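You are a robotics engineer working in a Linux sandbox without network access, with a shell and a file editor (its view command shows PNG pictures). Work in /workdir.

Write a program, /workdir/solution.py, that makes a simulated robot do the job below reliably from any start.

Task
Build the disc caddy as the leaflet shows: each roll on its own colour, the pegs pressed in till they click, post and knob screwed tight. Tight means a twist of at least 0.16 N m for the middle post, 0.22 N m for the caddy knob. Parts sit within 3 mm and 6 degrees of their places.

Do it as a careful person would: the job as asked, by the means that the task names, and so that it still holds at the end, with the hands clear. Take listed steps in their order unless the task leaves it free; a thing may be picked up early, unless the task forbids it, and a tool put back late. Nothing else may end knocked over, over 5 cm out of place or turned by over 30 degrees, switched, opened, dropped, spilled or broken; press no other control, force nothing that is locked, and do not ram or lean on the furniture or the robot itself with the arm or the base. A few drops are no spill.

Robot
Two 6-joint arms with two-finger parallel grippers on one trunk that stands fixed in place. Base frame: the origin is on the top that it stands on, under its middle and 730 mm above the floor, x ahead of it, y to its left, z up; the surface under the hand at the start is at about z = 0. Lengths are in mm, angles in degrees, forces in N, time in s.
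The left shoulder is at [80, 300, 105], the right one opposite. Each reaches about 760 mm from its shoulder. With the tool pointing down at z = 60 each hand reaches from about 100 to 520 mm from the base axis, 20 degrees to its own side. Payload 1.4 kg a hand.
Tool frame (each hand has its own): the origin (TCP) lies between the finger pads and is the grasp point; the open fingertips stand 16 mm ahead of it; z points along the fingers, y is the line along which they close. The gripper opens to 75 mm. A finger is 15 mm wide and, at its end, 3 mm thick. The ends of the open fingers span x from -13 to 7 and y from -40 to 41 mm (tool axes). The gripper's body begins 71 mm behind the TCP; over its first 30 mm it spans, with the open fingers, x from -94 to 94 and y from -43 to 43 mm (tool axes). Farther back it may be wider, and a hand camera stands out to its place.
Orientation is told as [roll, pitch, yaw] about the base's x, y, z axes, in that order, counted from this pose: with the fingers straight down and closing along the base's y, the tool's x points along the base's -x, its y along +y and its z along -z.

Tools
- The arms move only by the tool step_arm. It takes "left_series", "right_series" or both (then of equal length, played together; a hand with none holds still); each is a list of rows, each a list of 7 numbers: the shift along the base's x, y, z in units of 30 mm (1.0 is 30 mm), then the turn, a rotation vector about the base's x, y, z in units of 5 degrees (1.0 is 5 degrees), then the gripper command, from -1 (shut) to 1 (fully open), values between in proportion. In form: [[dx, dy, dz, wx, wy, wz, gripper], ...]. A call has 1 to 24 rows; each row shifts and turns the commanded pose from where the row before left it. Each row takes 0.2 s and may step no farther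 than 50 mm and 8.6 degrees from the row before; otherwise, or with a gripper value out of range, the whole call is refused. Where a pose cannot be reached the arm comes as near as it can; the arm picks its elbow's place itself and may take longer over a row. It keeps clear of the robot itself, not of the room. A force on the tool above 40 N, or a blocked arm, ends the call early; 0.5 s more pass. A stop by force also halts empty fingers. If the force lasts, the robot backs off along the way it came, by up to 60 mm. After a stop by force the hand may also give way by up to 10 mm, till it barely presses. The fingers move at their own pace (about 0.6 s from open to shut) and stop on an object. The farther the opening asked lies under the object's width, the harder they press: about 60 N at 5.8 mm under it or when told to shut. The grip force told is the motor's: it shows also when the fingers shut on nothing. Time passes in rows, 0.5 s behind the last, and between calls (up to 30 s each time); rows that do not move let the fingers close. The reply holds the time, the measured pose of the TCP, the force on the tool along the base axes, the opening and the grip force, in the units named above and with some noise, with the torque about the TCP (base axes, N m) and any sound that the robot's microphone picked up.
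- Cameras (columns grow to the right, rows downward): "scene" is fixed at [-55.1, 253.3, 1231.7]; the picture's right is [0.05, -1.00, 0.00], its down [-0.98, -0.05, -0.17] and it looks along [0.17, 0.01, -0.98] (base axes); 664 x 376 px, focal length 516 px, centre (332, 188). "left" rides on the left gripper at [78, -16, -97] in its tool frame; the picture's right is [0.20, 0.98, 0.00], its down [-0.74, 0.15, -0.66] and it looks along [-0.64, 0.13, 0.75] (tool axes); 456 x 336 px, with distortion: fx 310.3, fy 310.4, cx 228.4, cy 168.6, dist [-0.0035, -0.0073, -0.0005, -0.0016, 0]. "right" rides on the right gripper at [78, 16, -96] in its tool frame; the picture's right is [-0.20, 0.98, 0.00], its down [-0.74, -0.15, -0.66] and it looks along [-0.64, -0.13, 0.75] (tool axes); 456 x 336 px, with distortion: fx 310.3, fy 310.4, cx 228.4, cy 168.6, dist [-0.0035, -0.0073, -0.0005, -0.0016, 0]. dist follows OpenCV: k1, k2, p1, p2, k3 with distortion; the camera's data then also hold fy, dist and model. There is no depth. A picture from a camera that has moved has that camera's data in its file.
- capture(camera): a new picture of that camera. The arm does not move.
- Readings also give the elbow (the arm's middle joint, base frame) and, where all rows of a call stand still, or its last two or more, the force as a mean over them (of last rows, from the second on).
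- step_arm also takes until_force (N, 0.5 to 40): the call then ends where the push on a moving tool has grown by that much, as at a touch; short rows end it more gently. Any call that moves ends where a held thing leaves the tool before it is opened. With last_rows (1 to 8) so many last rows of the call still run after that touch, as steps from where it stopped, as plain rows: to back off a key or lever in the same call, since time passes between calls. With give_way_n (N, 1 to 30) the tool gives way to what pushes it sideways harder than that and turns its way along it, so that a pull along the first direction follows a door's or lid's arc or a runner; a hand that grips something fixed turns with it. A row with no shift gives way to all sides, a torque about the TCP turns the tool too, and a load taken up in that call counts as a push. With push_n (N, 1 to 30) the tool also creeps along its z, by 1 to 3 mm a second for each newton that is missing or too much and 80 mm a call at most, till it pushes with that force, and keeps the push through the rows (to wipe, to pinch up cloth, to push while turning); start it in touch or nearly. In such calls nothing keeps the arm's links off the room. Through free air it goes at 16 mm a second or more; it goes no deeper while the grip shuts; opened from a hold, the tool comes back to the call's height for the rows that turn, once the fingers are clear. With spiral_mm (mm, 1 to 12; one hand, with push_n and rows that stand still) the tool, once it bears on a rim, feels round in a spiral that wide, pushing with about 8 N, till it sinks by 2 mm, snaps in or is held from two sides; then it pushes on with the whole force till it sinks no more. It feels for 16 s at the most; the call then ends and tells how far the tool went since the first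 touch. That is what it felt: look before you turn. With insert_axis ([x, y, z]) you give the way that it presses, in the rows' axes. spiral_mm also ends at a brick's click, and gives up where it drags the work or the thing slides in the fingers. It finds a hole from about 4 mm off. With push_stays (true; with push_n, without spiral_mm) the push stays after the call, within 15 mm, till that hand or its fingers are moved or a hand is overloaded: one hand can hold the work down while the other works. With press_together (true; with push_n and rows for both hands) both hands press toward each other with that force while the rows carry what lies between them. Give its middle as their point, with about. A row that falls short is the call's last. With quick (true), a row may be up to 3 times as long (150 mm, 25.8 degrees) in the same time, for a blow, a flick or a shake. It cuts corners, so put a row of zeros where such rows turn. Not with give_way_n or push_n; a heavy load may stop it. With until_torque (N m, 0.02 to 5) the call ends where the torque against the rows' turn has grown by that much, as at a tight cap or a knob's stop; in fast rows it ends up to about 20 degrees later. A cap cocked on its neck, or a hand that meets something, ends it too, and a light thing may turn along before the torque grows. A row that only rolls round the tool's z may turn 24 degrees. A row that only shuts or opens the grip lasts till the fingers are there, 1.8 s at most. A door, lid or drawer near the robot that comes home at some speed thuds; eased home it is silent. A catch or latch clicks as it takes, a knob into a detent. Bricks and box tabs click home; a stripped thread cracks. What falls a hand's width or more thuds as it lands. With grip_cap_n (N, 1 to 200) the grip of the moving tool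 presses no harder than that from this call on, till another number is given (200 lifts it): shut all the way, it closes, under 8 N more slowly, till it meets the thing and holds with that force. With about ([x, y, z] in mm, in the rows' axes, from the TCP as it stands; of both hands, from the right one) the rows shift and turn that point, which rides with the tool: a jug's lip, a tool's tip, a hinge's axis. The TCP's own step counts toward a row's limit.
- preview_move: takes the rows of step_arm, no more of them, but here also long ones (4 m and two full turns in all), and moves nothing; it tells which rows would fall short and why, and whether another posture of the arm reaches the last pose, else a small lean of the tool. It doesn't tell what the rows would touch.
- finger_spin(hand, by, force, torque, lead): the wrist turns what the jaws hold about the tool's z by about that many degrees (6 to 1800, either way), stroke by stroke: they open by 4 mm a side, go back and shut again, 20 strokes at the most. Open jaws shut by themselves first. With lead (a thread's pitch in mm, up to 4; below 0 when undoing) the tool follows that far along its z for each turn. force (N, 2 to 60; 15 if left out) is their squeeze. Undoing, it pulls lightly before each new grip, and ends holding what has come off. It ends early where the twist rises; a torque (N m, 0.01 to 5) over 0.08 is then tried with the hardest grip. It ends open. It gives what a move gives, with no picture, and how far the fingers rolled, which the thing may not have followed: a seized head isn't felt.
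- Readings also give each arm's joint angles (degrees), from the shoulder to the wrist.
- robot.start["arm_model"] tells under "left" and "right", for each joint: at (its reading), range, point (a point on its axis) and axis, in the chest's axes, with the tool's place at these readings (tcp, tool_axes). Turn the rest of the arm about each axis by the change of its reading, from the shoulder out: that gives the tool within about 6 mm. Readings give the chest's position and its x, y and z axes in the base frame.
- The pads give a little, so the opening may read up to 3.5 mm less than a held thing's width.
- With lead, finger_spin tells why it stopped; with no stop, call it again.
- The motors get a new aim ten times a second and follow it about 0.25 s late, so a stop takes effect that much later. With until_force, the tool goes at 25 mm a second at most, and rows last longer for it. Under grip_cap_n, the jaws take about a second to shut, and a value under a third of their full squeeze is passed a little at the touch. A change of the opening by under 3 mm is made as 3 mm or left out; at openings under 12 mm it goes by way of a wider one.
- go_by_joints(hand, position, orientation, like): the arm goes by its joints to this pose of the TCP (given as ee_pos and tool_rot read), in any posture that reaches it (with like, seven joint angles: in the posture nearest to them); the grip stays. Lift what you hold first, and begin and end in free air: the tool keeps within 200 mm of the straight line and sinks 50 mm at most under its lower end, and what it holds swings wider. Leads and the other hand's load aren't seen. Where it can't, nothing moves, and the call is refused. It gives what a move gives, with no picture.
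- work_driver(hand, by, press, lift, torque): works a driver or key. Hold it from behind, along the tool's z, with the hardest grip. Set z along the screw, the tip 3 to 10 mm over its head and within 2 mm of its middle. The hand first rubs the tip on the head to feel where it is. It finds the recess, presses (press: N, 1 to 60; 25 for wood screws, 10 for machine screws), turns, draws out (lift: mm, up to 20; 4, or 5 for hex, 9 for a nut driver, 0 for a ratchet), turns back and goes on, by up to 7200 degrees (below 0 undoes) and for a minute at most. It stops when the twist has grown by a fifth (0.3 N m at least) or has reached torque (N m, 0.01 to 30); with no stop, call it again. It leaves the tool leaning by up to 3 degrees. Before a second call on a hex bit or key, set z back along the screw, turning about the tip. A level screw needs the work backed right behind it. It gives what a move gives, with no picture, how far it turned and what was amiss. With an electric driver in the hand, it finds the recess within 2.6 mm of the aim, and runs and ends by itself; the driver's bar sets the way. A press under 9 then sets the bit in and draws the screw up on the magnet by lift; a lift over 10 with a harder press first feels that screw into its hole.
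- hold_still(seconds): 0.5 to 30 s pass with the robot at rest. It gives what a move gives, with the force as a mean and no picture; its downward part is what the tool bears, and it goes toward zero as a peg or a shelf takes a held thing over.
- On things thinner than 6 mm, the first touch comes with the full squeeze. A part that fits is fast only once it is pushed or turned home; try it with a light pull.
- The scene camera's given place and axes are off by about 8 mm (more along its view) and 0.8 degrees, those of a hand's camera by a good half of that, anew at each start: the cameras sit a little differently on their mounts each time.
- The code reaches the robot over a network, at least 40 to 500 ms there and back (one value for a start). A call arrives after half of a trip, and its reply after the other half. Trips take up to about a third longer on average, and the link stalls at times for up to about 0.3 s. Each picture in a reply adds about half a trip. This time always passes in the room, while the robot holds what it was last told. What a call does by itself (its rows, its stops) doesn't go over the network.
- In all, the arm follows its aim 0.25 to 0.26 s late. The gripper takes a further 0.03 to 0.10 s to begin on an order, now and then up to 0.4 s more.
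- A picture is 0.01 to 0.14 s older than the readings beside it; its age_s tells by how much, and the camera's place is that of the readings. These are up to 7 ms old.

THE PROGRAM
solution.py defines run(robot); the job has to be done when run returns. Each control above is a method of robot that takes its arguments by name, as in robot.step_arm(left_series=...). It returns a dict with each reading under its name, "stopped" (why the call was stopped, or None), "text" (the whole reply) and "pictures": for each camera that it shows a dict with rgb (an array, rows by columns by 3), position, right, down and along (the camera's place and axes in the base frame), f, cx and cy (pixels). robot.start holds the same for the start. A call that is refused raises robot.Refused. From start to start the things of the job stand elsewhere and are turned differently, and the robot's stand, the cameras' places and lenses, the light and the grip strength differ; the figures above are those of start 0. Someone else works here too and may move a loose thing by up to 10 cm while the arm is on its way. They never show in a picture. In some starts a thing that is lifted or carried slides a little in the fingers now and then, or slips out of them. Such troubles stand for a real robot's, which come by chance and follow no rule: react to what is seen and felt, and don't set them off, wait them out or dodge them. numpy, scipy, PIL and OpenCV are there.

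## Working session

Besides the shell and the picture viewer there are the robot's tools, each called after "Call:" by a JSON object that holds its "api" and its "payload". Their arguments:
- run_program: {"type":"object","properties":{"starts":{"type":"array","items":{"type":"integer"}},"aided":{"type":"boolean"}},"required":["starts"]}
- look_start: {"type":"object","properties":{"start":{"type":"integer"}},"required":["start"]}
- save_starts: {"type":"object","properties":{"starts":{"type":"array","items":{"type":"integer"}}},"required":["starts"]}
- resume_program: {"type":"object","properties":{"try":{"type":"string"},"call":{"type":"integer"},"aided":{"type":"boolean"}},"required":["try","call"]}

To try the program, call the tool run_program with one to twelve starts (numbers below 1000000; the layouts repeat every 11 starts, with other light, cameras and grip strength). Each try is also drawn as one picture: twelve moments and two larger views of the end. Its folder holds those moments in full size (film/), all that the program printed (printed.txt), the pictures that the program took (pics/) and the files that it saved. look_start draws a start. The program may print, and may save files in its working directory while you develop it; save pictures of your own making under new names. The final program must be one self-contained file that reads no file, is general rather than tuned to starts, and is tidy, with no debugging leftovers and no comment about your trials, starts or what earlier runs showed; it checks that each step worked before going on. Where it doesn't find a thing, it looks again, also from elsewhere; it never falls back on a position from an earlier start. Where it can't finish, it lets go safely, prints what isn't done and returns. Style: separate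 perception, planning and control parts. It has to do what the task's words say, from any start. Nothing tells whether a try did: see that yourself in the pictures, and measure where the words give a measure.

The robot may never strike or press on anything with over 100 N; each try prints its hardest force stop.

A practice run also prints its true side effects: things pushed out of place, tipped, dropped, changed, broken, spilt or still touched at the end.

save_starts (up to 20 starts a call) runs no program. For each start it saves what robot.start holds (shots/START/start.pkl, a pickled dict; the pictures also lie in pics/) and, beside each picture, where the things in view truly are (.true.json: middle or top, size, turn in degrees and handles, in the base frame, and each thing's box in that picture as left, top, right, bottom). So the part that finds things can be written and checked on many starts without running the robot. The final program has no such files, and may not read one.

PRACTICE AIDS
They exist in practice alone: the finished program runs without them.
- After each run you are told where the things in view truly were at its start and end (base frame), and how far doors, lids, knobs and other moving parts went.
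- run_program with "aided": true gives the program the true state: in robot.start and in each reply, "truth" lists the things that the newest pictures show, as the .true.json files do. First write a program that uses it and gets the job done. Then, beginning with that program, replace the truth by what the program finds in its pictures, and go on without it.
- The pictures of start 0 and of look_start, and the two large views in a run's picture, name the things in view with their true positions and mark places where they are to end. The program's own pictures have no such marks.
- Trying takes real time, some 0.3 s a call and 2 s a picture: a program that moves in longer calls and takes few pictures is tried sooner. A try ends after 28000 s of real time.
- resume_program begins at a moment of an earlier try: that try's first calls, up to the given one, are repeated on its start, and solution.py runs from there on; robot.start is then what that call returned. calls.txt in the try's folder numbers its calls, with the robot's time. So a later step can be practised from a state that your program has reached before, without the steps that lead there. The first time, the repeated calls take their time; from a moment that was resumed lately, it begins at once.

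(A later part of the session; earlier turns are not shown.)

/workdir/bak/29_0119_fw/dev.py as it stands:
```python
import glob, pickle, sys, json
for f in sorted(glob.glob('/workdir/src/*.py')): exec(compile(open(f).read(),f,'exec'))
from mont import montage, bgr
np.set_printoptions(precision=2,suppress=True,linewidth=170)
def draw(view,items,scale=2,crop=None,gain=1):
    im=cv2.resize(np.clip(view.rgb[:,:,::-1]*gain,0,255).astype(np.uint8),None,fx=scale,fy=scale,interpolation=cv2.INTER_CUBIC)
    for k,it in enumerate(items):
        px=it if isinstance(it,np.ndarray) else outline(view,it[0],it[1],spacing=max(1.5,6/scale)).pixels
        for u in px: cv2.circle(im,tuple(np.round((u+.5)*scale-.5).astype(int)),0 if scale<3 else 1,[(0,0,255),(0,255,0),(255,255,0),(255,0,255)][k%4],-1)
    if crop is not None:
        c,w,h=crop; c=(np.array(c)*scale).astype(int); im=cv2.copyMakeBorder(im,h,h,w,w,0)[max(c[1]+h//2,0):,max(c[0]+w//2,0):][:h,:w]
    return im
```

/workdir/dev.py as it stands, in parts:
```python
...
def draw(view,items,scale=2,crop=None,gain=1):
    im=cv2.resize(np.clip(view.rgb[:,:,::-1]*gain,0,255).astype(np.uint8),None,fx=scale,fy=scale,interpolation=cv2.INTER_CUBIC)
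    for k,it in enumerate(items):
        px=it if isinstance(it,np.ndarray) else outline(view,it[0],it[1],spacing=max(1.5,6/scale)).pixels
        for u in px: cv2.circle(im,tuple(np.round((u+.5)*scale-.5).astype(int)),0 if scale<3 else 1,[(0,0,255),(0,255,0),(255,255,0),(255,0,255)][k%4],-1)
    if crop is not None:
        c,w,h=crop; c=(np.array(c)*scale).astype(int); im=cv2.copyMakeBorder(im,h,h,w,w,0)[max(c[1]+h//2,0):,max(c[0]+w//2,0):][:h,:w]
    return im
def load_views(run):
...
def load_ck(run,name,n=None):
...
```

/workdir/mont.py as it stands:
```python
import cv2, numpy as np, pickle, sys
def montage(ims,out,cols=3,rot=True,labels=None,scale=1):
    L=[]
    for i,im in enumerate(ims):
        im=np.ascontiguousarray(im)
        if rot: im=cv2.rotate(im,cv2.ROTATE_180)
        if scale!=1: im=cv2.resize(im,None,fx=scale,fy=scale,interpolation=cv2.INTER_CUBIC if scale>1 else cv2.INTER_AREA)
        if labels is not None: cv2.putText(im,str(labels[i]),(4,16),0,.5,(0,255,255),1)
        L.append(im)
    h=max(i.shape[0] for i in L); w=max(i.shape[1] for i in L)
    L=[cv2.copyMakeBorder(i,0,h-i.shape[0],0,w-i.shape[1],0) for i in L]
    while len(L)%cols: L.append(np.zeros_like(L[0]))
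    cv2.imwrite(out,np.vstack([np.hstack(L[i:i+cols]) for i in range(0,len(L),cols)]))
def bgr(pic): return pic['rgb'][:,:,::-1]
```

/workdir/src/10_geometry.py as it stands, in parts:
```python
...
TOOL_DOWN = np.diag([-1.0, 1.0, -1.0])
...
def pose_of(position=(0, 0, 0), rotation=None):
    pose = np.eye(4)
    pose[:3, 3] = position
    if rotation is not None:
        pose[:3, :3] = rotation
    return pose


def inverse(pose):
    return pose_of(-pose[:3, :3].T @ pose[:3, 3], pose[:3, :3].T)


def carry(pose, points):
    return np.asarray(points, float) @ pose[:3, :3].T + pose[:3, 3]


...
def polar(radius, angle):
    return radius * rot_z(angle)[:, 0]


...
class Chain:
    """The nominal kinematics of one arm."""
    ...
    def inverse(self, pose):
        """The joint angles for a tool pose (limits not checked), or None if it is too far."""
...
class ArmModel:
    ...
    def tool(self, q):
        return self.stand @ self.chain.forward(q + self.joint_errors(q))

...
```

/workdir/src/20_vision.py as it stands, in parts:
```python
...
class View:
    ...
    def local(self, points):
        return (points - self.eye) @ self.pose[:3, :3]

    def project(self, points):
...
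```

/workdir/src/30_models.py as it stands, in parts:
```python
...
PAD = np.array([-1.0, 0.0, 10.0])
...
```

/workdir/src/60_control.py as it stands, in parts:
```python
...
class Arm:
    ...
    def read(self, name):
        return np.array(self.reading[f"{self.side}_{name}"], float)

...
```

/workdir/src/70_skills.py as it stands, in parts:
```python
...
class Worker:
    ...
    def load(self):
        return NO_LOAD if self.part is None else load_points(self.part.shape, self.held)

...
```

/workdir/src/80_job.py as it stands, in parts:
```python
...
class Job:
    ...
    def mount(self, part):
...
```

Call:
{"api": "run_program", "payload": {"starts": [0,2]}}

```text
start 0: the program ran to its end; ended at 751 s after 403 calls; force stops 0; side effects: caddy peg on the floor; picture: runs/028_start0/film.png
truly, at the start (base frame, mm): caddy base middle [283.0, 427.0, 18.0], turned -92.0 degrees; disc roll middle [227.0, 147.0, 24.0], turned 96.0 degrees; disc roll middle [172.0, 244.0, 24.0], turned 96.0 degrees; disc roll middle [243.0, 248.0, 24.0], turned 85.0 degrees; disc roll middle [114.0, 126.0, 24.0], turned 86.0 degrees; disc roll middle [351.0, 251.0, 24.0], turned 100.0 degrees; caddy lid middle [321.0, 715.0, 13.0], turned 97.0 degrees; brass collar middle [365.0, 179.0, 8.0], turned 81.0 degrees; guide peg middle [72.0, 715.0, 48.0], turned 90.0 degrees; guide peg middle [72.0, 675.0, 48.0], turned 90.0 degrees; guide peg middle [72.0, 635.0, 48.0], turned 90.0 degrees; guide peg middle [72.0, 595.0, 48.0], turned 90.0 degrees; guide peg middle [72.0, 555.0, 48.0], turned 90.0 degrees; guide peg middle [120.0, 715.0, 48.0], turned 90.0 degrees; guide peg middle [120.0, 675.0, 48.0], turned 90.0 degrees; guide peg middle [120.0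, 635.0, 48.0], turned 90.0 degrees
truly, at the end (base frame, mm): caddy base middle [283.0, 427.0, 18.0], turned -92.0 degrees; disc roll middle [225.0, 429.0, 46.0], turned 143.0 degrees; disc roll middle [262.0, 372.0, 46.0], turned -1.0 degrees; disc roll middle [88.0, 78.0, 24.0], turned 59.0 degrees; disc roll middle [332.0, 459.0, 46.0], turned -155.0 degrees; disc roll middle [267.0, 482.0, 46.0], turned -101.0 degrees; caddy lid middle [321.0, 715.0, 13.0], turned 97.0 degrees; brass collar middle [365.0, 179.0, 8.0], turned 81.0 degrees; guide peg middle [-215.0, 584.0, -724.0], turned -121.0 degrees; guide peg middle [72.0, 674.0, 48.0], turned 90.0 degrees; guide peg middle [72.0, 634.0, 48.0], turned 90.0 degrees; guide peg middle [72.0, 594.0, 48.0], turned 90.0 degrees; guide peg middle [72.0, 554.0, 48.0], turned 90.0 degrees; guide peg middle [120.0, 715.0, 48.0], turned 90.0 degrees; guide peg middle [120.0, 675.0, 48.0], turned 90.0 degrees; guide peg middle [120.0, 635.0, 48.0], turned 90.0 degrees
Trouble: the rack is not where it was
Trouble: the rack is not where it was
Trouble: the peg is not where it was
Trouble: the rack is not where it was
Trouble: stopped on the way: stopped in row 23 (left hand): the held thing left the tool; the commanded pose is now the measured one
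Trouble: the peg is not where it was
Giving up: too much trouble with one step
Not done: peg, peg, peg, peg, peg, peg, peg, peg, peg, peg, lid, collar, knob

start 2: the program ran to its end; ended at 720 s after 289 calls; force stops 0; side effects: none; picture: runs/028_start2/film.png
truly, at the start (base frame, mm): caddy base middle [322.0, 357.0, 18.0], turned -95.0 degrees; disc roll middle [296.0, 115.0, 24.0], turned 97.0 degrees; disc roll middle [134.0, 224.0, 24.0], turned 99.0 degrees; disc roll middle [214.0, 187.0, 24.0], turned 93.0 degrees; disc roll middle [107.0, 121.0, 24.0], turned 54.0 degrees; disc roll middle [320.0, 184.0, 24.0], turned 91.0 degrees; caddy lid middle [427.0, 602.0, 13.0], turned 86.0 degrees; brass collar middle [354.0, 70.0, 8.0], turned 82.0 degrees; guide peg middle [164.0, 708.0, 48.0], turned 75.0 degrees; guide peg middle [154.0, 670.0, 48.0], turned 75.0 degrees; guide peg middle [144.0, 631.0, 48.0], turned 75.0 degrees; guide peg middle [133.0, 593.0, 48.0], turned 75.0 degrees; guide peg middle [123.0, 554.0, 48.0], turned 75.0 degrees; guide peg middle [211.0, 696.0, 48.0], turned 75.0 degrees; guide peg middle [200.0, 657.0, 48.0], turned 75.0 degrees; guide peg middle [190.0, 619.0, 48.0], turned 75.0 degrees
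truly, at the end (base frame, mm): caddy base middle [322.0, 357.0, 18.0], turned -95.0 degrees; disc roll middle [265.0, 361.0, 46.0], turned -89.0 degrees; disc roll middle [134.0, 224.0, 24.0], turned 99.0 degrees; disc roll middle [214.0, 187.0, 24.0], turned 93.0 degrees; disc roll middle [372.0, 386.0, 46.0], turned 97.0 degrees; disc roll middle [310.0, 414.0, 46.0], turned -104.0 degrees; caddy lid middle [427.0, 602.0, 13.0], turned 86.0 degrees; brass collar middle [354.0, 70.0, 8.0], turned 82.0 degrees; guide peg middle [164.0, 708.0, 48.0], turned 75.0 degrees; guide peg middle [154.0, 670.0, 48.0], turned 75.0 degrees; guide peg middle [144.0, 631.0, 48.0], turned 75.0 degrees; guide peg middle [133.0, 593.0, 48.0], turned 75.0 degrees; guide peg middle [123.0, 554.0, 48.0], turned 75.0 degrees; guide peg middle [211.0, 696.0, 48.0], turned 75.0 degrees; guide peg middle [200.0, 657.0, 48.0], turned 75.0 degrees; guide peg middle [190.0, 619.0, 48.0], turned 75.0 degrees
Trouble: stopped on the way: stopped in row 7 (left hand): the held thing left the tool; the commanded pose is now the measured one
Trouble: the white roll is out of reach
Trouble: the white roll is out of reach
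Trouble: the white roll is out of reach
Trouble: the white roll is out of reach
Trouble: the white roll is out of reach
Trouble: the white roll is out of reach
Giving up: too much trouble with one step
Not done: white roll, yellow roll, peg, peg, peg, peg, peg, peg, peg, peg, peg, peg, lid, collar, knob
```

```bash
cd /workdir; cat > nt.sh <<'EOF'
#!/bin/bash
# nt.sh RUN pattern [width]
grep -v settle runs/$1/notes.txt | grep -E "$2" | cut -c1-${3:-170}
EOF
chmod +x nt.sh; ./nt.sh 028_start0 "=====|TROUBLE|!|real|calib|search|stroke|rack|seated" 150 | sed 's/; the commanded.*//' 
```

```text
[53 p18 t89] calibrated left 8 [ 0.12 -0.1  -0.69 -0.23 -0.94 -2.27  0.03  0.11 -0.35 -0.66  0.09  0.21] [285.53 425.7    0.11] [1.57 3.37 1.57 0.43 1
[53 p18 t89] search green roll [(112.0, 122.0, 0.73), (388.0, 482.0, 0.14)]
[53 p18 t89] search blue roll [(350.0, 250.0, 0.68), (332.0, 225.0, 0.16)]
[53 p18 t89] search pink roll [(225.0, 142.0, 0.73), (168.0, -138.0, 0.18)]
[53 p18 t89] search white roll [(172.0, 240.0, 0.79), (465.0, -270.0, 0.23)]
[53 p18 t89] search yellow roll [(242.0, 245.0, 0.7), (198.0, -18.0, 0.23)]
[53 p18 t89] search post [(350.0, 82.0, 0.68), (220.0, 72.0, 0.28)]
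[53 p18 t89] search lid [(325.0, 715.0, 0.7), (302.0, 690.0, 0.27)]
[53 p18 t89] search collar [(362.0, 175.0, 0.58), (365.0, 92.0, 0.15)]
[53 p18 t89] search knob [(225.0, 65.0, 0.55), (302.0, -292.0, 0.42)]
[53 p18 t89] rack [ 98.75 633.75   0.  ] 90.0 0.457310289144516
[53 p18 t89] ===== post
[66 p22 t126] first stroke 134.13216329577315 -75.86783670422686
[83 p25 t155] seated post [-0.19  0.2   4.52  0.14  0.12  0.  ] 0.91 211
[83 p25 t155] strokes 134.10902637217833 -75.89097362782165 [ 0.  0. -1.]
[88 p26 t166] seated post [ 0.11 -0.17  4.79  0.15 -0.04  0.  ] 0.95 185
[90 p27 t169] seated post [ 0.12 -0.11  4.54  0.09 -0.12  0.  ] 0.96 223
[96 p27 t183] stroke 0 False False -210 [-0.07 -0.13  0.05] [2.4 2.2 0.3] 27.3
[104 p27 t205] stroke 1 False False -210 [-0.04 -0.01  0.11] [ 1.3 -0.1  0.8] 27.5
[111 p27 t225] stroke 2 False False -210 [-0.13  0.17  0.1 ] [4.6 0.3 1.8] 27.5
[115 p28 t233] seated post [ 0.17 -0.34  2.79  0.01 -0.08  0.  ] 0.95 227
[118 p28 t244] stroke 3 False False -210 [-0.11  0.03  0.05] [2.  1.1 0.8] 27.3
[126 p28 t267] stroke 4 False False -210 [-0.1  -0.13  0.1 ] [2.4 0.2 1.1] 27.3
[134 p28 t289] stroke 5 False False -210 [-0.12  0.34  0.07] [4.3 1.  1.3] 27.5
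[138 p29 t297] seated post [ 0.13 -0.18  0.5   0.21  0.03  0.  ] 0.94 223
[141 p29 t304]   ! step_arm ['stopped in row 8 (left hand): the torque grew by the amount asked
[141 p29 t304] stroke 6 False True -50 [ 0.02 -0.06 -0.21] [0.8 0.5 0.4] 27.3
[144 p30 t308] seated post [ 0.33 -0.47  0.98  0.06 -0.09  0.  ] 0.94 227
[147 p30 t315]   ! step_arm ['stopped in row 10 (left hand): the torque grew by the amount asked
[147 p30 t315] stroke 7 True True -372 [ 0.07 -0.1  -0.17] [0.7 1.5 0.3] 26.8
[148 p30 t316] ===== green roll
[173 p36 t361] seated green roll [ 1.06 -0.35  0.66 -0.16  0.09 -0.  ] 0.9 311
[173 p36 t361] ===== blue roll
[203 p42 t411] seated blue roll [-1.07 -0.55  0.24 -0.16 -0.52  0.01] 0.92 270
[203 p42 t411] ===== pink roll
[229 p48 t458] seated pink roll [-0.24 -0.42  0.76  0.1   0.32 -0.  ] 0.92 298
[229 p48 t458] ===== white roll
[256 p54 t505] seated white roll [-0.89  0.33  0.18 -0.14 -0.25 -0.  ] 0.93 280
[256 p54 t505] ===== yellow roll
[284 p60 t550] seated yellow roll [ 0.12 -0.47  0.76 -0.    0.54  0.  ] 0.89 256
[284 p60 t550] ===== peg
[288 p61 t560] rack [-0.18 -5.4   1.73  0.13  0.1  -0.07] 0.28 120
[288 p61 t560] TROUBLE the rack is not where it was
[299 p64 t576] rack [ 96.25 586.25   0.  ] 96.00000000000001 0.26772621273994446
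[302 p65 t582] rack [ 1.96 -3.2   0.24  0.08  0.15  0.36] 0.26 92
[302 p65 t582] TROUBLE the rack is not where it was
[313 p68 t596] rack [113.75 591.25   0.  ] 92.0 0.22216561436653137
[344 p78 t646] rack [ 98.75 633.75   0.  ] -90.00000000000001 0.3916521668434143
[348 p79 t654] rack [0.41 3.   2.9  0.68 0.65 0.15] 0.91 402
[352 p80 t662]   ! step_arm ['heard: thud, thud']
[353 p81 t662] TROUBLE the peg is not where it was
[365 p84 t683] rack [ 96.25 586.25   0.  ] -86.0 0.270928293466568
[368 p85 t689] rack [ 2.47  7.02  0.84  0.15 -0.13 -3.2 ] 0.47 133
[368 p85 t689] TROUBLE the rack is not where it was
[379 p88 t704] rack [148.75 538.75   0.  ] 2.0 0.22846785187721252
[381 p88 t712]   ! step_arm ['heard: thud', 'stopped in row 23 (left hand): the held thing left the tool
[381 p88 t712] TROUBLE stopped on the way: stopped in row 23 (left hand): the held thing left the tool
[392 p91 t728] rack [ 98.75 636.25   0.  ] -90.00000000000001 0.4087979793548584
[395 p92 t736] rack [-0.08  0.54  3.48  0.67  0.56  0.22] 0.88 402
[398 p93 t740] TROUBLE the peg is not where it was
[403 p93 t751] real 637.318943977356 cpu 70.884636508
```

View /workdir/runs/028_start0/film.png

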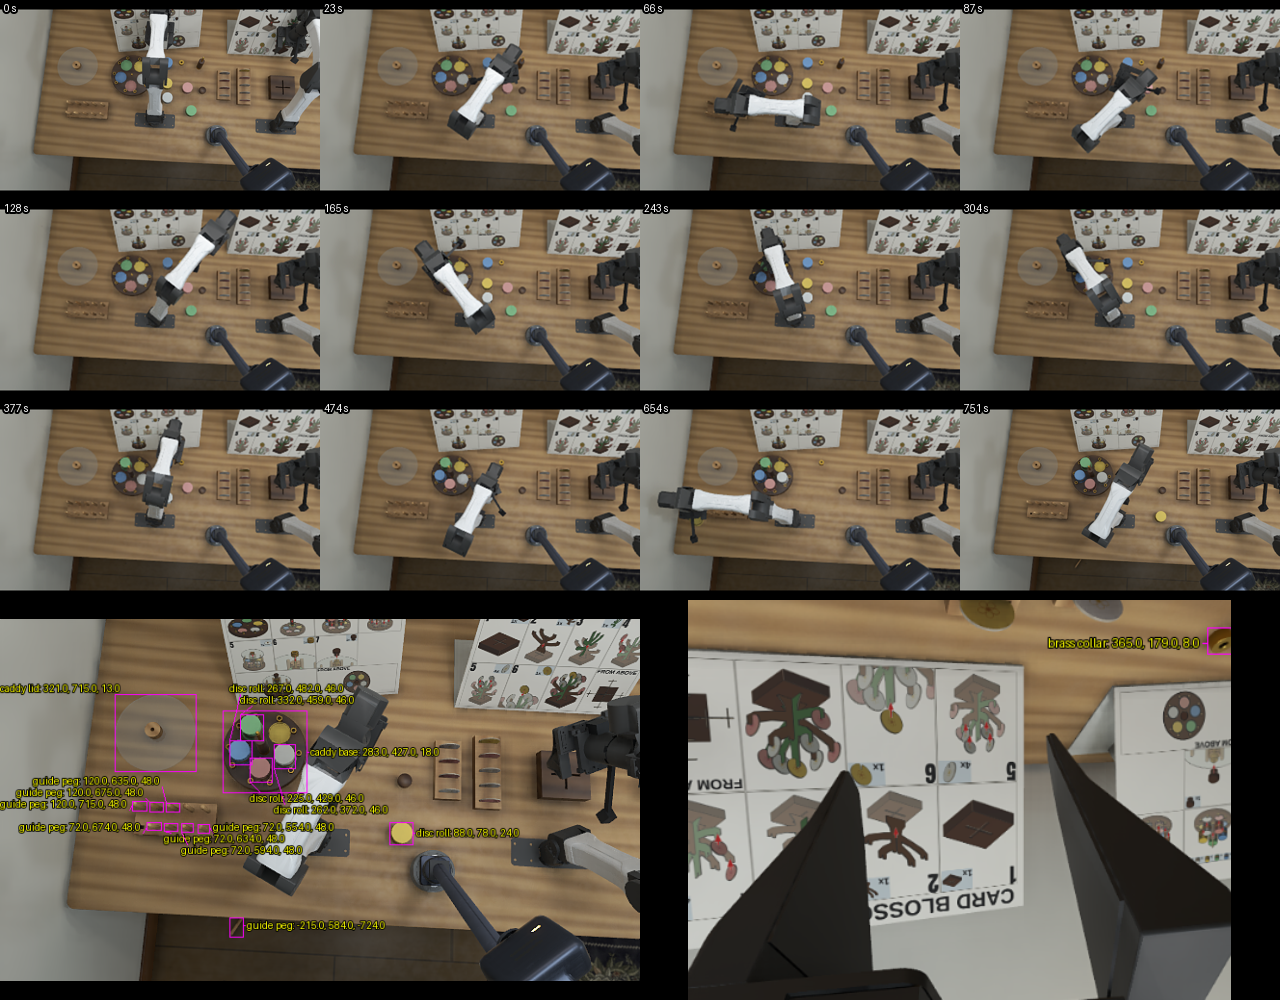

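```bash
cd /workdir && ./nt.sh 028_start2 "calib|search|real" 150 | head -12;  ./nt.sh 028_start2 "." 170 | sed -n '/===== white/,$p' | head -30 | sed 's/; the commanded.*//' 
```

```text
[54 p18 t79] calibrated left 8 [-0.06 -0.84 -0.15  3.38  0.53  2.    0.08  0.2   0.21 -0.48  0.36  0.26] [306.26 356.88   0.14] [1.24 1.26 2.98 1.72 1
[54 p18 t79] search green roll [(88.0, 118.0, 0.71), (100.0, 148.0, 0.16)]
[54 p18 t79] search blue roll [(305.0, 182.0, 0.81), (300.0, 212.0, 0.19)]
[54 p18 t79] search pink roll [(278.0, 112.0, 0.73), (240.0, -58.0, 0.22)]
[54 p18 t79] search white roll [(118.0, 222.0, 0.71), (450.0, 60.0, 0.29)]
[54 p18 t79] search yellow roll [(198.0, 188.0, 0.8), (312.0, -65.0, 0.25)]
[54 p18 t79] search post [(412.0, 40.0, 0.67), (270.0, 15.0, 0.29)]
[54 p18 t79] search lid [(410.0, 602.0, 0.74), (398.0, 575.0, 0.26)]
[54 p18 t79] search collar [(340.0, 68.0, 0.55), (418.0, 22.0, 0.18)]
[54 p18 t79] search knob [(270.0, 5.0, 0.51), (250.0, -342.0, 0.32)]
[195 p42 t360] search blue roll [(324.0, 178.0, 0.61), (354.0, 178.0, 0.15)]
[270 p62 t498] calibrated right 8 [-0.    1.45 -2.18  2.06  1.63 -1.64 -0.03  0.03  0.92  0.32  0.17 -0.03] [321.24 355.24  -0.09] [0.62 0.84 1.13 1.6
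[251 p54 t446] ===== white roll
[251 p54 t446] grip merits white roll [-1. -1. -1. -1. -1. -1. -1.]
[251 p54 t446] grip merits white roll [35.2  35.83 29.36 -1.   35.67 36.17 35.72]
[251 p54 t446] grip merits white roll [35.2  35.83 29.36 -1.   35.67 36.17 35.72]
[251 p54 t446] grip merits white roll [35.2  35.83 29.36 -1.   35.67 36.17 35.72]
[251 p54 t446] grip merits white roll [35.2  35.83 29.36 -1.   35.67 36.17 35.72]
[251 p54 t446] grip merits white roll [35.2  35.83 29.36 -1.   35.67 36.17 35.72]
[251 p54 t446] grip merits white roll [35.2  35.83 29.36 -1.   35.67 36.17 35.72]
[251 p54 t446] grip merits white roll [35.2  35.83 29.36 -1.   35.67 36.17 35.72]
[251 p54 t446] grip merits white roll [35.2  35.83 29.36 -1.   35.67 36.17 35.72]
[251 p54 t446] grip merits white roll [-1. -1. -1. -1. -1. -1. -1.]
[251 p54 t446] grip merits white roll [-1. -1. -1. -1. -1. -1. -1.]
[251 p54 t446] grip merits white roll [-1. -1. -1. -1. -1. -1. -1.]
[251 p54 t446] grip merits white roll [-1. -1. -1. -1. -1. -1. -1.]
[251 p54 t446] grip merits white roll [-1. -1. -1. -1. -1. -1. -1.]
[251 p54 t446] grip merits white roll [-1. -1. -1. -1. -1. -1. -1.]
[251 p54 t446] grip merits white roll [-1. -1. -1. -1. -1. -1. -1.]
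[251 p54 t446] grip merits white roll [-1. -1. -1. -1. -1. -1. -1.]
[270 p62 t498] calibrated right 8 [-0.    1.45 -2.18  2.06  1.63 -1.64 -0.03  0.03  0.92  0.32  0.17 -0.03] [321.24 355.24  -0.09] [0.62 0.84 1.13 1.67 1.62 1.29 1.42 1.2
[270 p62 t498] grip merits white roll [-1. -1. -1. -1. -1. -1. -1.]
[270 p62 t498] grip merits white roll [-1. -1. -1. -1. -1. -1. -1.]
[270 p62 t498] grip merits white roll [-1. -1. -1. -1. -1. -1. -1.]
[270 p62 t498] grip merits white roll [-1. -1. -1. -1. -1. -1. -1.]
[270 p62 t498] grip merits white roll [-1. -1. -1. -1. -1. -1. -1.]
[270 p62 t498] grip merits white roll [-1. -1. -1. -1. -1. -1. -1.]
[270 p62 t498] grip merits white roll [-1. -1. -1. -1. -1. -1. -1.]
[270 p62 t498] grip merits white roll [-1. -1. -1. -1. -1. -1. -1.]
[270 p62 t498] TROUBLE the white roll is out of reach
[272 p62 t509] grip merits white roll [-1. -1. -1. -1. -1. -1. -1.]
[272 p62 t509] grip merits white roll [35.2  35.83 29.36 -1.   32.69 36.17 31.78]
```

View /workdir/runs/028_start2/film.png

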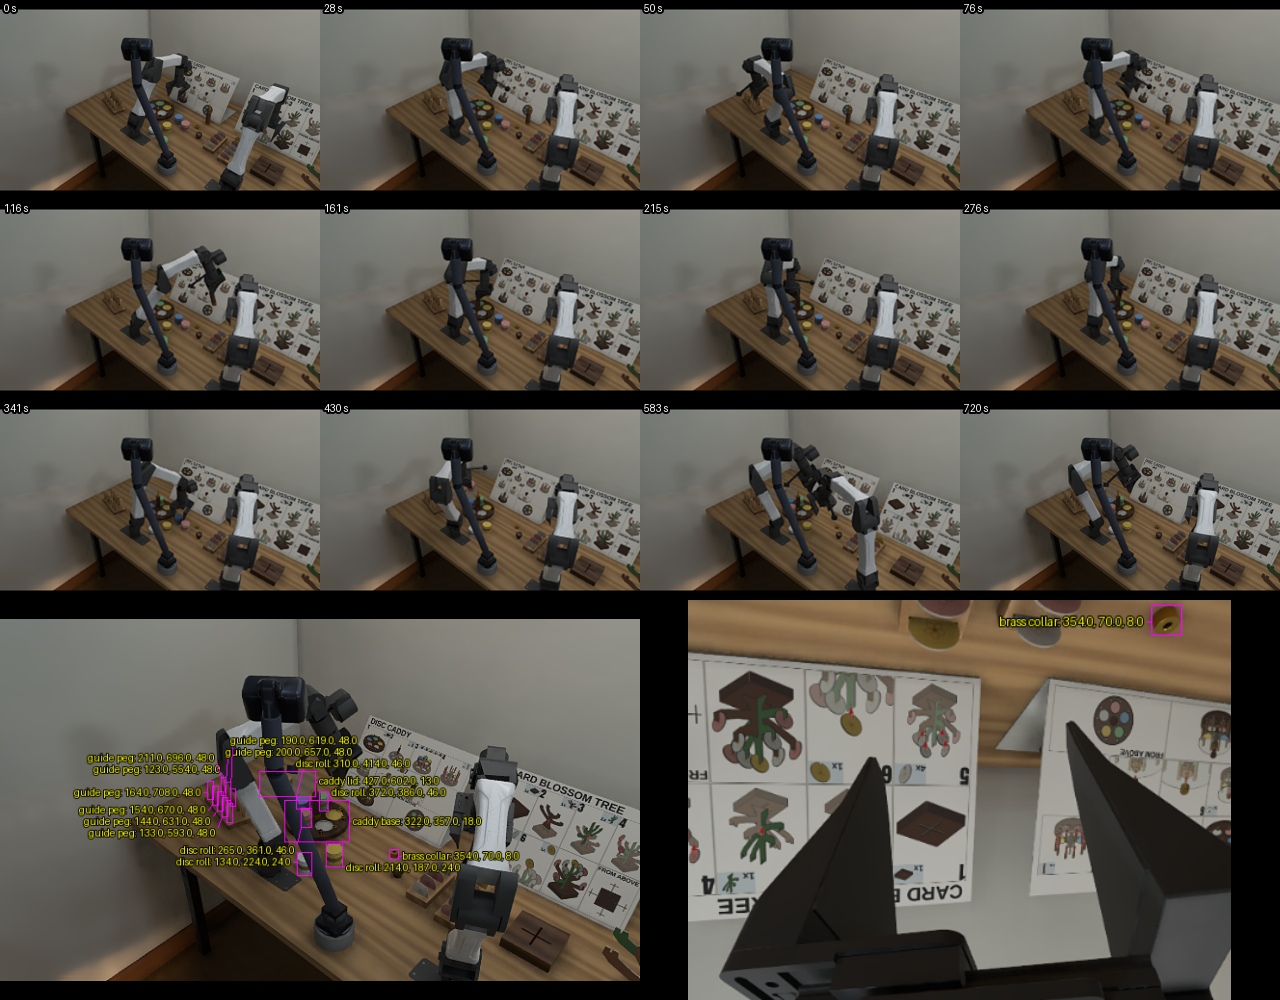

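```bash
cd /workdir && ./nt.sh 028_start2 "." 170 | sed -n '/===== blue/,/===== pink/p' | head -16 | sed 's/; the commanded.*//'; cat > t35.py <<'EOF'
exec(open('/workdir/dev.py').read())
for s in range(12):
    st=pickle.load(open(f'shots/{s}/start.pkl','rb'))
    m=st['arm_model']['left']
    q=np.array(st['left_joint angles']); 
    rot=Rotation.from_euler('xyz',st['left_tool_rot'],degrees=True).as_matrix(); P=pose_of(st['left_ee_pos'],rot@TOOL_DOWN)
    print(s,st['chest position'],st['left_ee_pos'],q,Chain('left').inverse(P))
print(str(m)[:500])
_,LOG,V=load_views('028_start2')
for e in LOG:
    if e['kind']=='step_arm' and 178<=e['n']<=186: print(e['n'],e['r']['time'],e['r']['left_ee_pos'],e['r']['left_opening'],e['r']['left_finger_force'],len(e['args']['left_series']),e['r'].get('heard'),(e['r']['stopped'] or '')[:60])
EOF
python t35.py
```

```text
[173 p36 t326] ===== blue roll
[173 p36 t326] grip merits blue roll [32.97 34.39 29.48 -1.   34.75 33.83 35.83]
[177 p37 t336] locate blue roll [0.04 2.04 0.33] 0.95 177 0.59
[180 p38 t339] locate blue roll [-2.6   0.11  0.43] 0.94 324 0.57
[182 p39 t341] locate blue roll [-0.12 -0.02  0.33] 0.94 365 0.53
[182 p39 t341] grasp miss 1.4461820278409276 [-0.18 -0.05 -0.16]
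[183 p39 t344] opening 48.9 17.4 held [ 4.4  -0.83 47.36]
[184 p39 t345] bring blue roll 32 twist 115
[185 p39 t348]   ! step_arm ['heard: thud', 'stopped in row 7 (left hand): the held thing left the tool
[185 p39 t348] TROUBLE stopped on the way: stopped in row 7 (left hand): the held thing left the tool
[195 p42 t360] search blue roll [(324.0, 178.0, 0.61), (354.0, 178.0, 0.15)]
[195 p42 t360] grip merits blue roll [32.97 34.39 29.48 -1.   34.75 33.83 35.83]
[198 p43 t369] locate blue roll [-3.58 -2.3   0.27] 0.93 180 0.62
[202 p44 t374] locate blue roll [-1.86  1.41  0.37] 0.94 326 0.58
[204 p45 t376] locate blue roll [0.23 0.78 0.42] 0.94 351 0.48
[204 p45 t376] grasp miss 1.7404757521699583 [-0.03  0.11 -0.15]
0 [0.2, -0.0, 104.8] [396.7, 296.5, 128.2] [ 0.4 25.5  0.  72.8 82.7 89.8  0.4] [ 0.44 25.46 72.75 82.69 89.79  0.44]
1 [-0.1, 0.0, 105.0] [396.5, 296.9, 117.4] [ 0.4 25.2  0.  75.7 80.1 89.7  0.4] [ 0.32 25.2  75.58 80.12 89.69  0.42]
2 [-0.1, 0.1, 104.9] [398.2, 296.4, 108.4] [ 0.4 25.2  0.  77.6 77.8 89.8  0.4] [ 0.45 25.24 77.51 77.84 89.8   0.45]
3 [-0.0, 0.0, 105.0] [398.4, 296.2, 117.8] [ 0.4 25.3  0.  75.3 79.9 89.7  0.3] [ 0.45 25.27 75.31 79.91 89.7   0.35]
4 [-0.1, 0.0, 105.0] [397.8, 296.8, 106.0] [ 0.4 25.2  0.  78.2 77.2 89.8  0.4] [ 0.38 25.14 78.21 77.25 89.79  0.48]
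5 [-0.1, -0.1, 105.0] [395.9, 296.9, 118.9] [ 0.4 25.1  0.  75.3 80.5 89.8  0.4] [ 0.37 25.08 75.42 80.4  89.79  0.47]
6 [0.1, 0.2, 105.1] [396.7, 296.5, 116.7] [ 0.4 25.2  0.  75.8 79.9 89.7  0.4] [ 0.39 25.25 75.68 79.98 89.69  0.39]
7 [0.0, -0.3, 105.1] [397.5, 296.8, 120.6] [ 0.4 25.2  0.  74.7 80.6 89.8  0.4] [ 0.39 25.19 74.81 80.6  89.8   0.39]
8 [-0.0, 0.1, 104.8] [397.4, 296.4, 125.7] [ 0.4 25.4  0.  73.4 82.  89.7  0.4] [ 0.4  25.47 73.28 82.04 89.69  0.5 ]
9 [0.1, 0.1, 105.0] [396.8, 296.5, 111.3] [ 0.4 25.1  0.  77.1 78.6 89.8  0.4] [ 0.44 25.12 77.07 78.61 89.79  0.44]
10 [0.0, 0.0, 104.9] [397.0, 296.8, 116.8] [ 0.4 25.2  0.  75.7 79.9 89.8  0.4] [ 0.39 25.22 75.67 79.91 89.79  0.39]
11 [-0.1, 0.0, 105.1] [396.8, 296.7, 128.0] [ 0.4 25.5  0.  72.7 82.7 89.7  0.4] [ 0.41 25.48 72.77 82.65 89.79  0.41]
{'at': [0.42, 25.49, 0.0, 72.73, 82.71, 89.75, 0.42], 'range': [[-148.0, 173.0], [-88.0, 118.0], [0.0, 0.0], [2.0, 175.0], [-88.0, 88.0], [2.0, 178.0], [-118.0, 118.0]], 'point': [[60.0, 300.0, -40.9], [80.0, 299.8, 0.0], [80.0, 299.8, 0.0], [193.6, 299.0, 238.3], [444.7, 297.2, 262.7], [483.0, 296.9, 188.1], [442.9, 297.0, 153.4]], 'axis': [[0.0, 0.0, -1.0], [0.0073, 1.0, 0.0], [0.0, 0.0, 0.0], [0.0073, 1.0, 0.0], [0.0073, 1.0, 0.0], [0.9998, -0.0073, -0.0163], [0.0163, 0.0042, 0.9999]], 'slide
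178 337.3 [319.5, 174.9, 199.5] 66.4 0.0 4 None 
179 339.1 [319.3, 176.4, 78.5] 66.4 0.0 6 None 
181 341.3 [316.5, 176.7, 50.0] 66.4 0.0 4 None 
183 343.6 [315.7, 176.8, 47.5] 48.9 17.4 1 None 
184 344.9 [315.9, 177.6, 64.0] 48.9 17.8 3 None 
185 348.2 [314.6, 177.2, 239.2] 25.2 0.1 7 thud stopped in row 7 (left hand): the held thing left the tool; Traceback (most recent call last):
  File "/workdir/t35.py", line 11, in <module>
    if e['kind']=='step_arm' and 178<=e['n']<=186: print(e['n'],e['r']['time'],e['r']['left_ee_pos'],e['r']['left_opening'],e['r']['left_finger_force'],len(e['args']['left_series']),e['r'].get('heard'),(e['r']['stopped'] or '')[:60])
                                                                                                                                                            ~~~~~~~~~^^^^^^^^^^^^^^^
KeyError: 'left_series'
```

```bash
cd /workdir && cat > t35.py <<'EOF'
exec(open('/workdir/dev.py').read())
_,LOG,V=load_views('028_start2'); job,_=load_ck('028_start2','3'); m=job.builder.arm.model
print(m.errors, m.mount[:3,3])
for e in LOG:
    if e['kind']=='step_arm' and 'left_series' in e['args'] and len(e['args']['left_series'])==1 and e['r']['left_finger_force']>10 and e['r']['left_opening']>20:
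        r=e['r']; P=pose_of(r['left_ee_pos'],Rotation.from_euler('xyz',r['left_tool_rot'],degrees=True).as_matrix()@TOOL_DOWN); q=m.chain.inverse(P)
        print(e['n'],carry(P,PAD),carry(m.tool(q),PAD),q)
for i in range(11,19): print(i,V[i].angles)
EOF
python t35.py
```

```text
[-0.06 -0.84 -0.15  3.38  0.53  2.    0.08  0.2   0.21 -0.48  0.36  0.26] [ 72.37 -12.15 -91.74]
66 [423.23  29.54  79.75] [408.34  41.38  75.06] [36.65 40.19 57.47 69.94 89.5  -1.81]
74 [323.   360.54 135.46] [305.24 357.12 132.11] [-13.99  -5.25 104.11  70.74 100.02  56.88]
75 [323.42 358.88 134.44] [305.62 355.59 131.11] [-13.84  -5.19 104.29  70.56  99.69  56.77]
76 [323.16 359.38 133.33] [305.37 356.03 130.11] [-13.88  -4.88 104.23  70.65  99.77  56.5 ]
80 [325.55 359.65 121.17] [304.91 356.84 118.15] [-12.24  -4.18 106.29  68.86  78.59 -60.92]
90 [321.94 362.36 105.41] [304.61 358.14 101.78] [-23.03  -5.64 112.42  69.28  89.31  93.12]
98 [322.   361.98 104.9 ] [304.71 357.73 101.37] [-23.16  -5.32 112.28  69.48  89.    93.21]
105 [321.53 362.29 106.8 ] [304.25 358.02 103.22] [-23.26  -5.6  112.11  69.73  89.    93.11]
114 [321.97 361.94 102.81] [304.63 357.77  99.3 ] [-22.89  -5.23 112.61  69.09  89.39  93.15]
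122 [322.16 362.29 105.6 ] [304.88 357.99 102.  ] [-23.29  -5.51 112.33  69.32  88.88  92.79]
130 [322.13 361.83 104.01] [304.8  357.63 100.41] [-22.98  -5.52 112.65  69.03  89.2   93.08]
139 [322.3  361.54 102.2 ] [305.01 357.27  98.7 ] [-23.2   -5.14 112.76  68.91  88.78  92.98]
145 [322.26 361.11 101.4 ] [304.93 356.91  97.77] [-22.96  -5.62 113.37  68.29  89.01  93.12]
157 [ 92.05 102.52  41.17] [ 89.14 121.18  39.03] [ 78.22 -15.74 134.2   50.97  92.89  24.49]
165 [373.14 390.61  75.69] [353.37 385.57  73.04] [-14.51  10.13 101.69  57.14  87.14 -24.83]
166 [372.49 390.84  74.98] [352.75 385.77  72.41] [-14.46  10.25 101.72  57.23  87.37 -24.8 ]
167 [373.59 391.44  75.88] [353.86 386.35  73.29] [-14.51  10.48 101.23  57.48  87.36 -24.85]
171 [373.67 391.11  61.07] [353.83 386.02  58.61] [-14.53  11.18 103.79  54.39  87.23 -24.78]
183 [318.56 176.85  37.86] [301.52 185.5   35.72] [ 23.47   3.91 117.52  48.42  93.88  30.65]
208 [337.17 168.35  44.15] [319.3  177.35  41.65] [ 25.31   7.09 112.58  47.94  89.44  -1.65]
219 [308.81 420.41  66.6 ] [291.45 414.25  63.72] [-29.52  -1.87 116.69  64.6   97.32 109.47]
232 [292.21 101.81  40.42] [277.29 115.15  38.12] [ 40.41   7.46 113.02  47.64  89.31  -2.34]
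236 [266.01 369.22 235.81] [250.22 364.98 226.97] [-26.32 -30.33 103.16  83.5   93.9  105.97]
241 [264.24 366.05  77.28] [246.58 361.97  74.38] [-23.16 -15.98 126.06  69.5   96.8  108.77]
242 [263.96 366.24  75.98] [246.32 362.14  73.23] [-23.19 -15.53 126.    69.54  96.86 108.69]
243 [265.74 366.36  78.18] [248.07 362.29  75.28] [-23.08 -15.65 125.61  69.61  96.8  108.75]
244 [265.79 367.38  78.98] [248.13 363.23  75.99] [-23.34 -15.9  125.63  69.51  96.8  108.56]
245 [265.23 366.59  79.08] [247.56 362.48  76.01] [-23.23 -16.31 125.91  69.41  96.77 108.55]
249 [265.5  365.34  62.87] [247.78 361.29  59.94] [-23.04 -15.57 129.11  65.74  96.58 108.67]
11 [ -41.78    2.77   88.42   82.05   76.9  -111.36]
12 [ -76.93  -28.66  115.51   82.28   54.99 -110.01]
13 [-45.29 -51.31 120.31  83.9   78.49 -45.  ]
14 [-13.65  -9.33  99.3   82.24  90.28   1.34]
15 [-16.33 -49.78 120.69  85.4   75.55  15.89]
16 [ 15.25 -51.5  120.56  83.24  99.92  44.55]
17 [ 11.44  -4.04  94.64  83.53 105.4  100.86]
18 [ 48.61 -28.4  115.26  82.67 125.02 109.78]
```

```bash
cd /workdir && cat > t36.py <<'EOF'
exec(open('/workdir/dev.py').read())
ims=[];lab=[]
for run in ('028_start2','028_start0'):
    _,LOG,V=load_views(run)
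    for i,v in V.items():
        for foot in ((60,300),(60,-300)):
            p=v.project(np.array([*foot,60.])); d=v.local(np.array([*foot,60.]))[2]
            if d>50 and 40<p[0]<420 and 20<p[1]<300:
                ring=np.array([polar(r,a)+(*foot,z) for a in range(0,360,4) for r,z in((55,0),(55,145))])
                ims.append(draw(v,[v.project(ring)],1.3,gain=1.6)); lab.append(f'{run} {i} {d:.0f}')
print(lab)
montage(ims[:6],'tmp/a.png',cols=3,labels=lab[:6])
EOF
python t36.py
```

```text
['028_start2 2 520', '028_start2 3 626', '028_start2 6 651', '028_start2 31 564', '028_start0 4 540', '028_start0 6 662', '028_start0 49 286', '028_start0 73 542']
```

View /workdir/tmp/a.png

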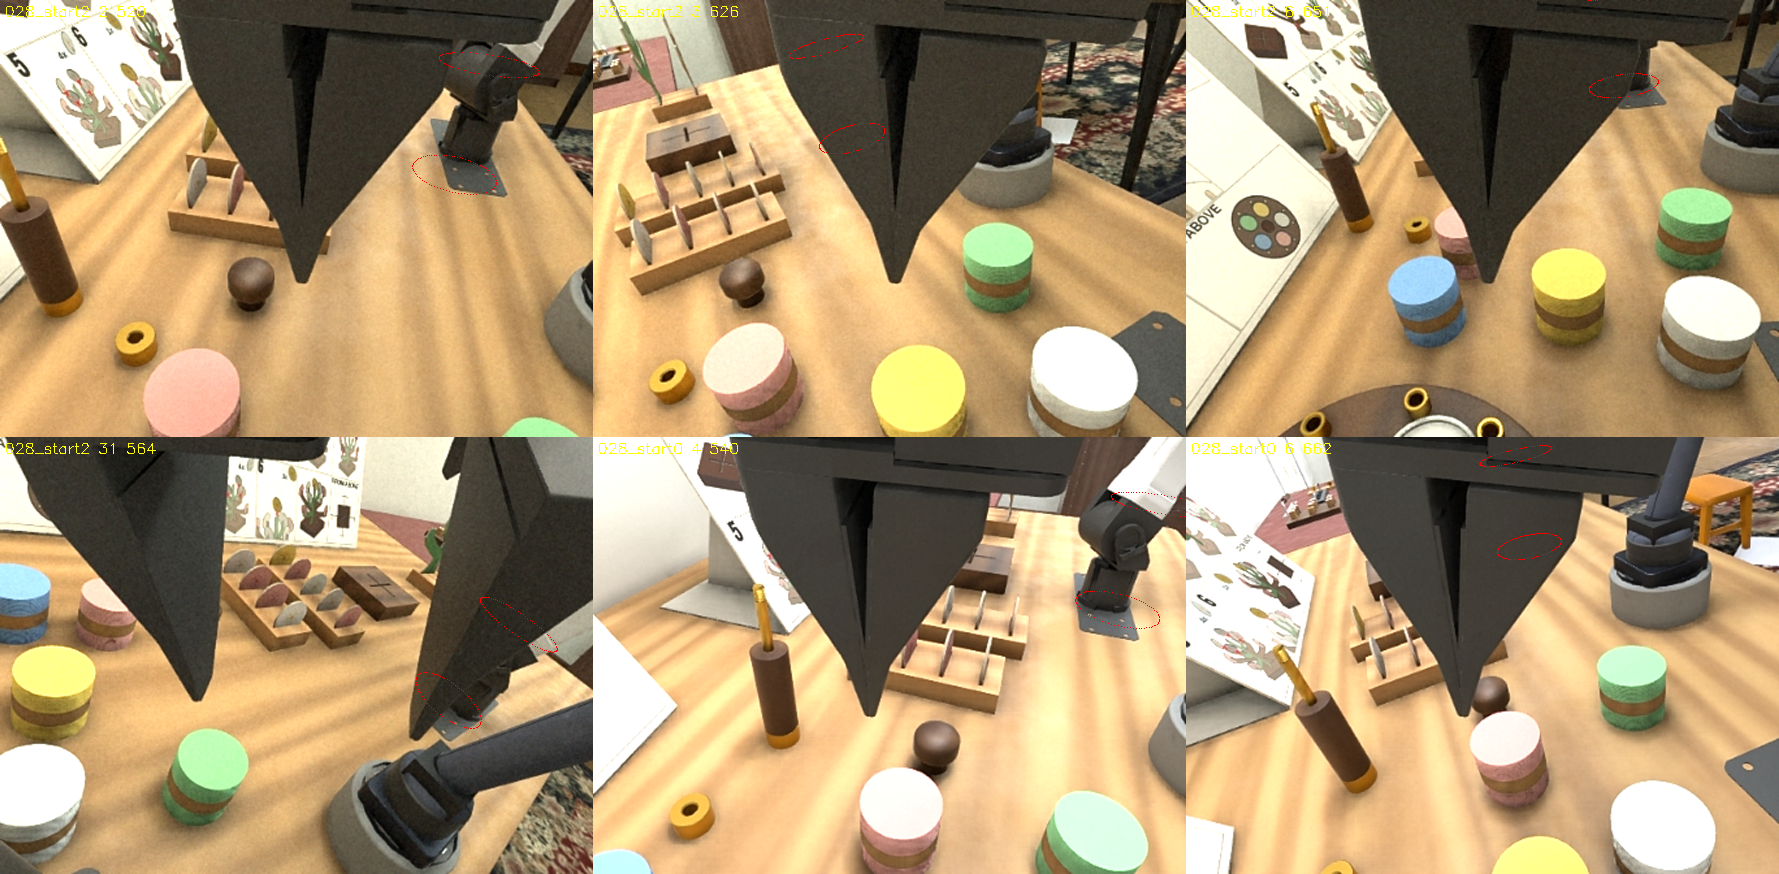

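```bash
cd /workdir && ls runs/028_start0/film runs/028_start2/film | head -30; python -c "
import cv2
a=cv2.imread('shots/2/pics/000_scene.png'); print(a.shape)
cv2.imwrite('tmp/b.png',cv2.resize(a[130:300,230:620],None,fx=4,fy=4,interpolation=cv2.INTER_CUBIC))"
```

```text
runs/028_start0/film:
00_0s.png
01_23s.png
02_66s.png
03_87s.png
04_128s.png
05_165s.png
06_243s.png
07_304s.png
08_377s.png
09_474s.png
10_654s.png
11_751s.png

runs/028_start2/film:
00_0s.png
01_28s.png
02_50s.png
03_76s.png
04_116s.png
05_161s.png
06_215s.png
07_276s.png
08_341s.png
09_430s.png
10_583s.png
11_720s.png
(376, 664, 3)
```

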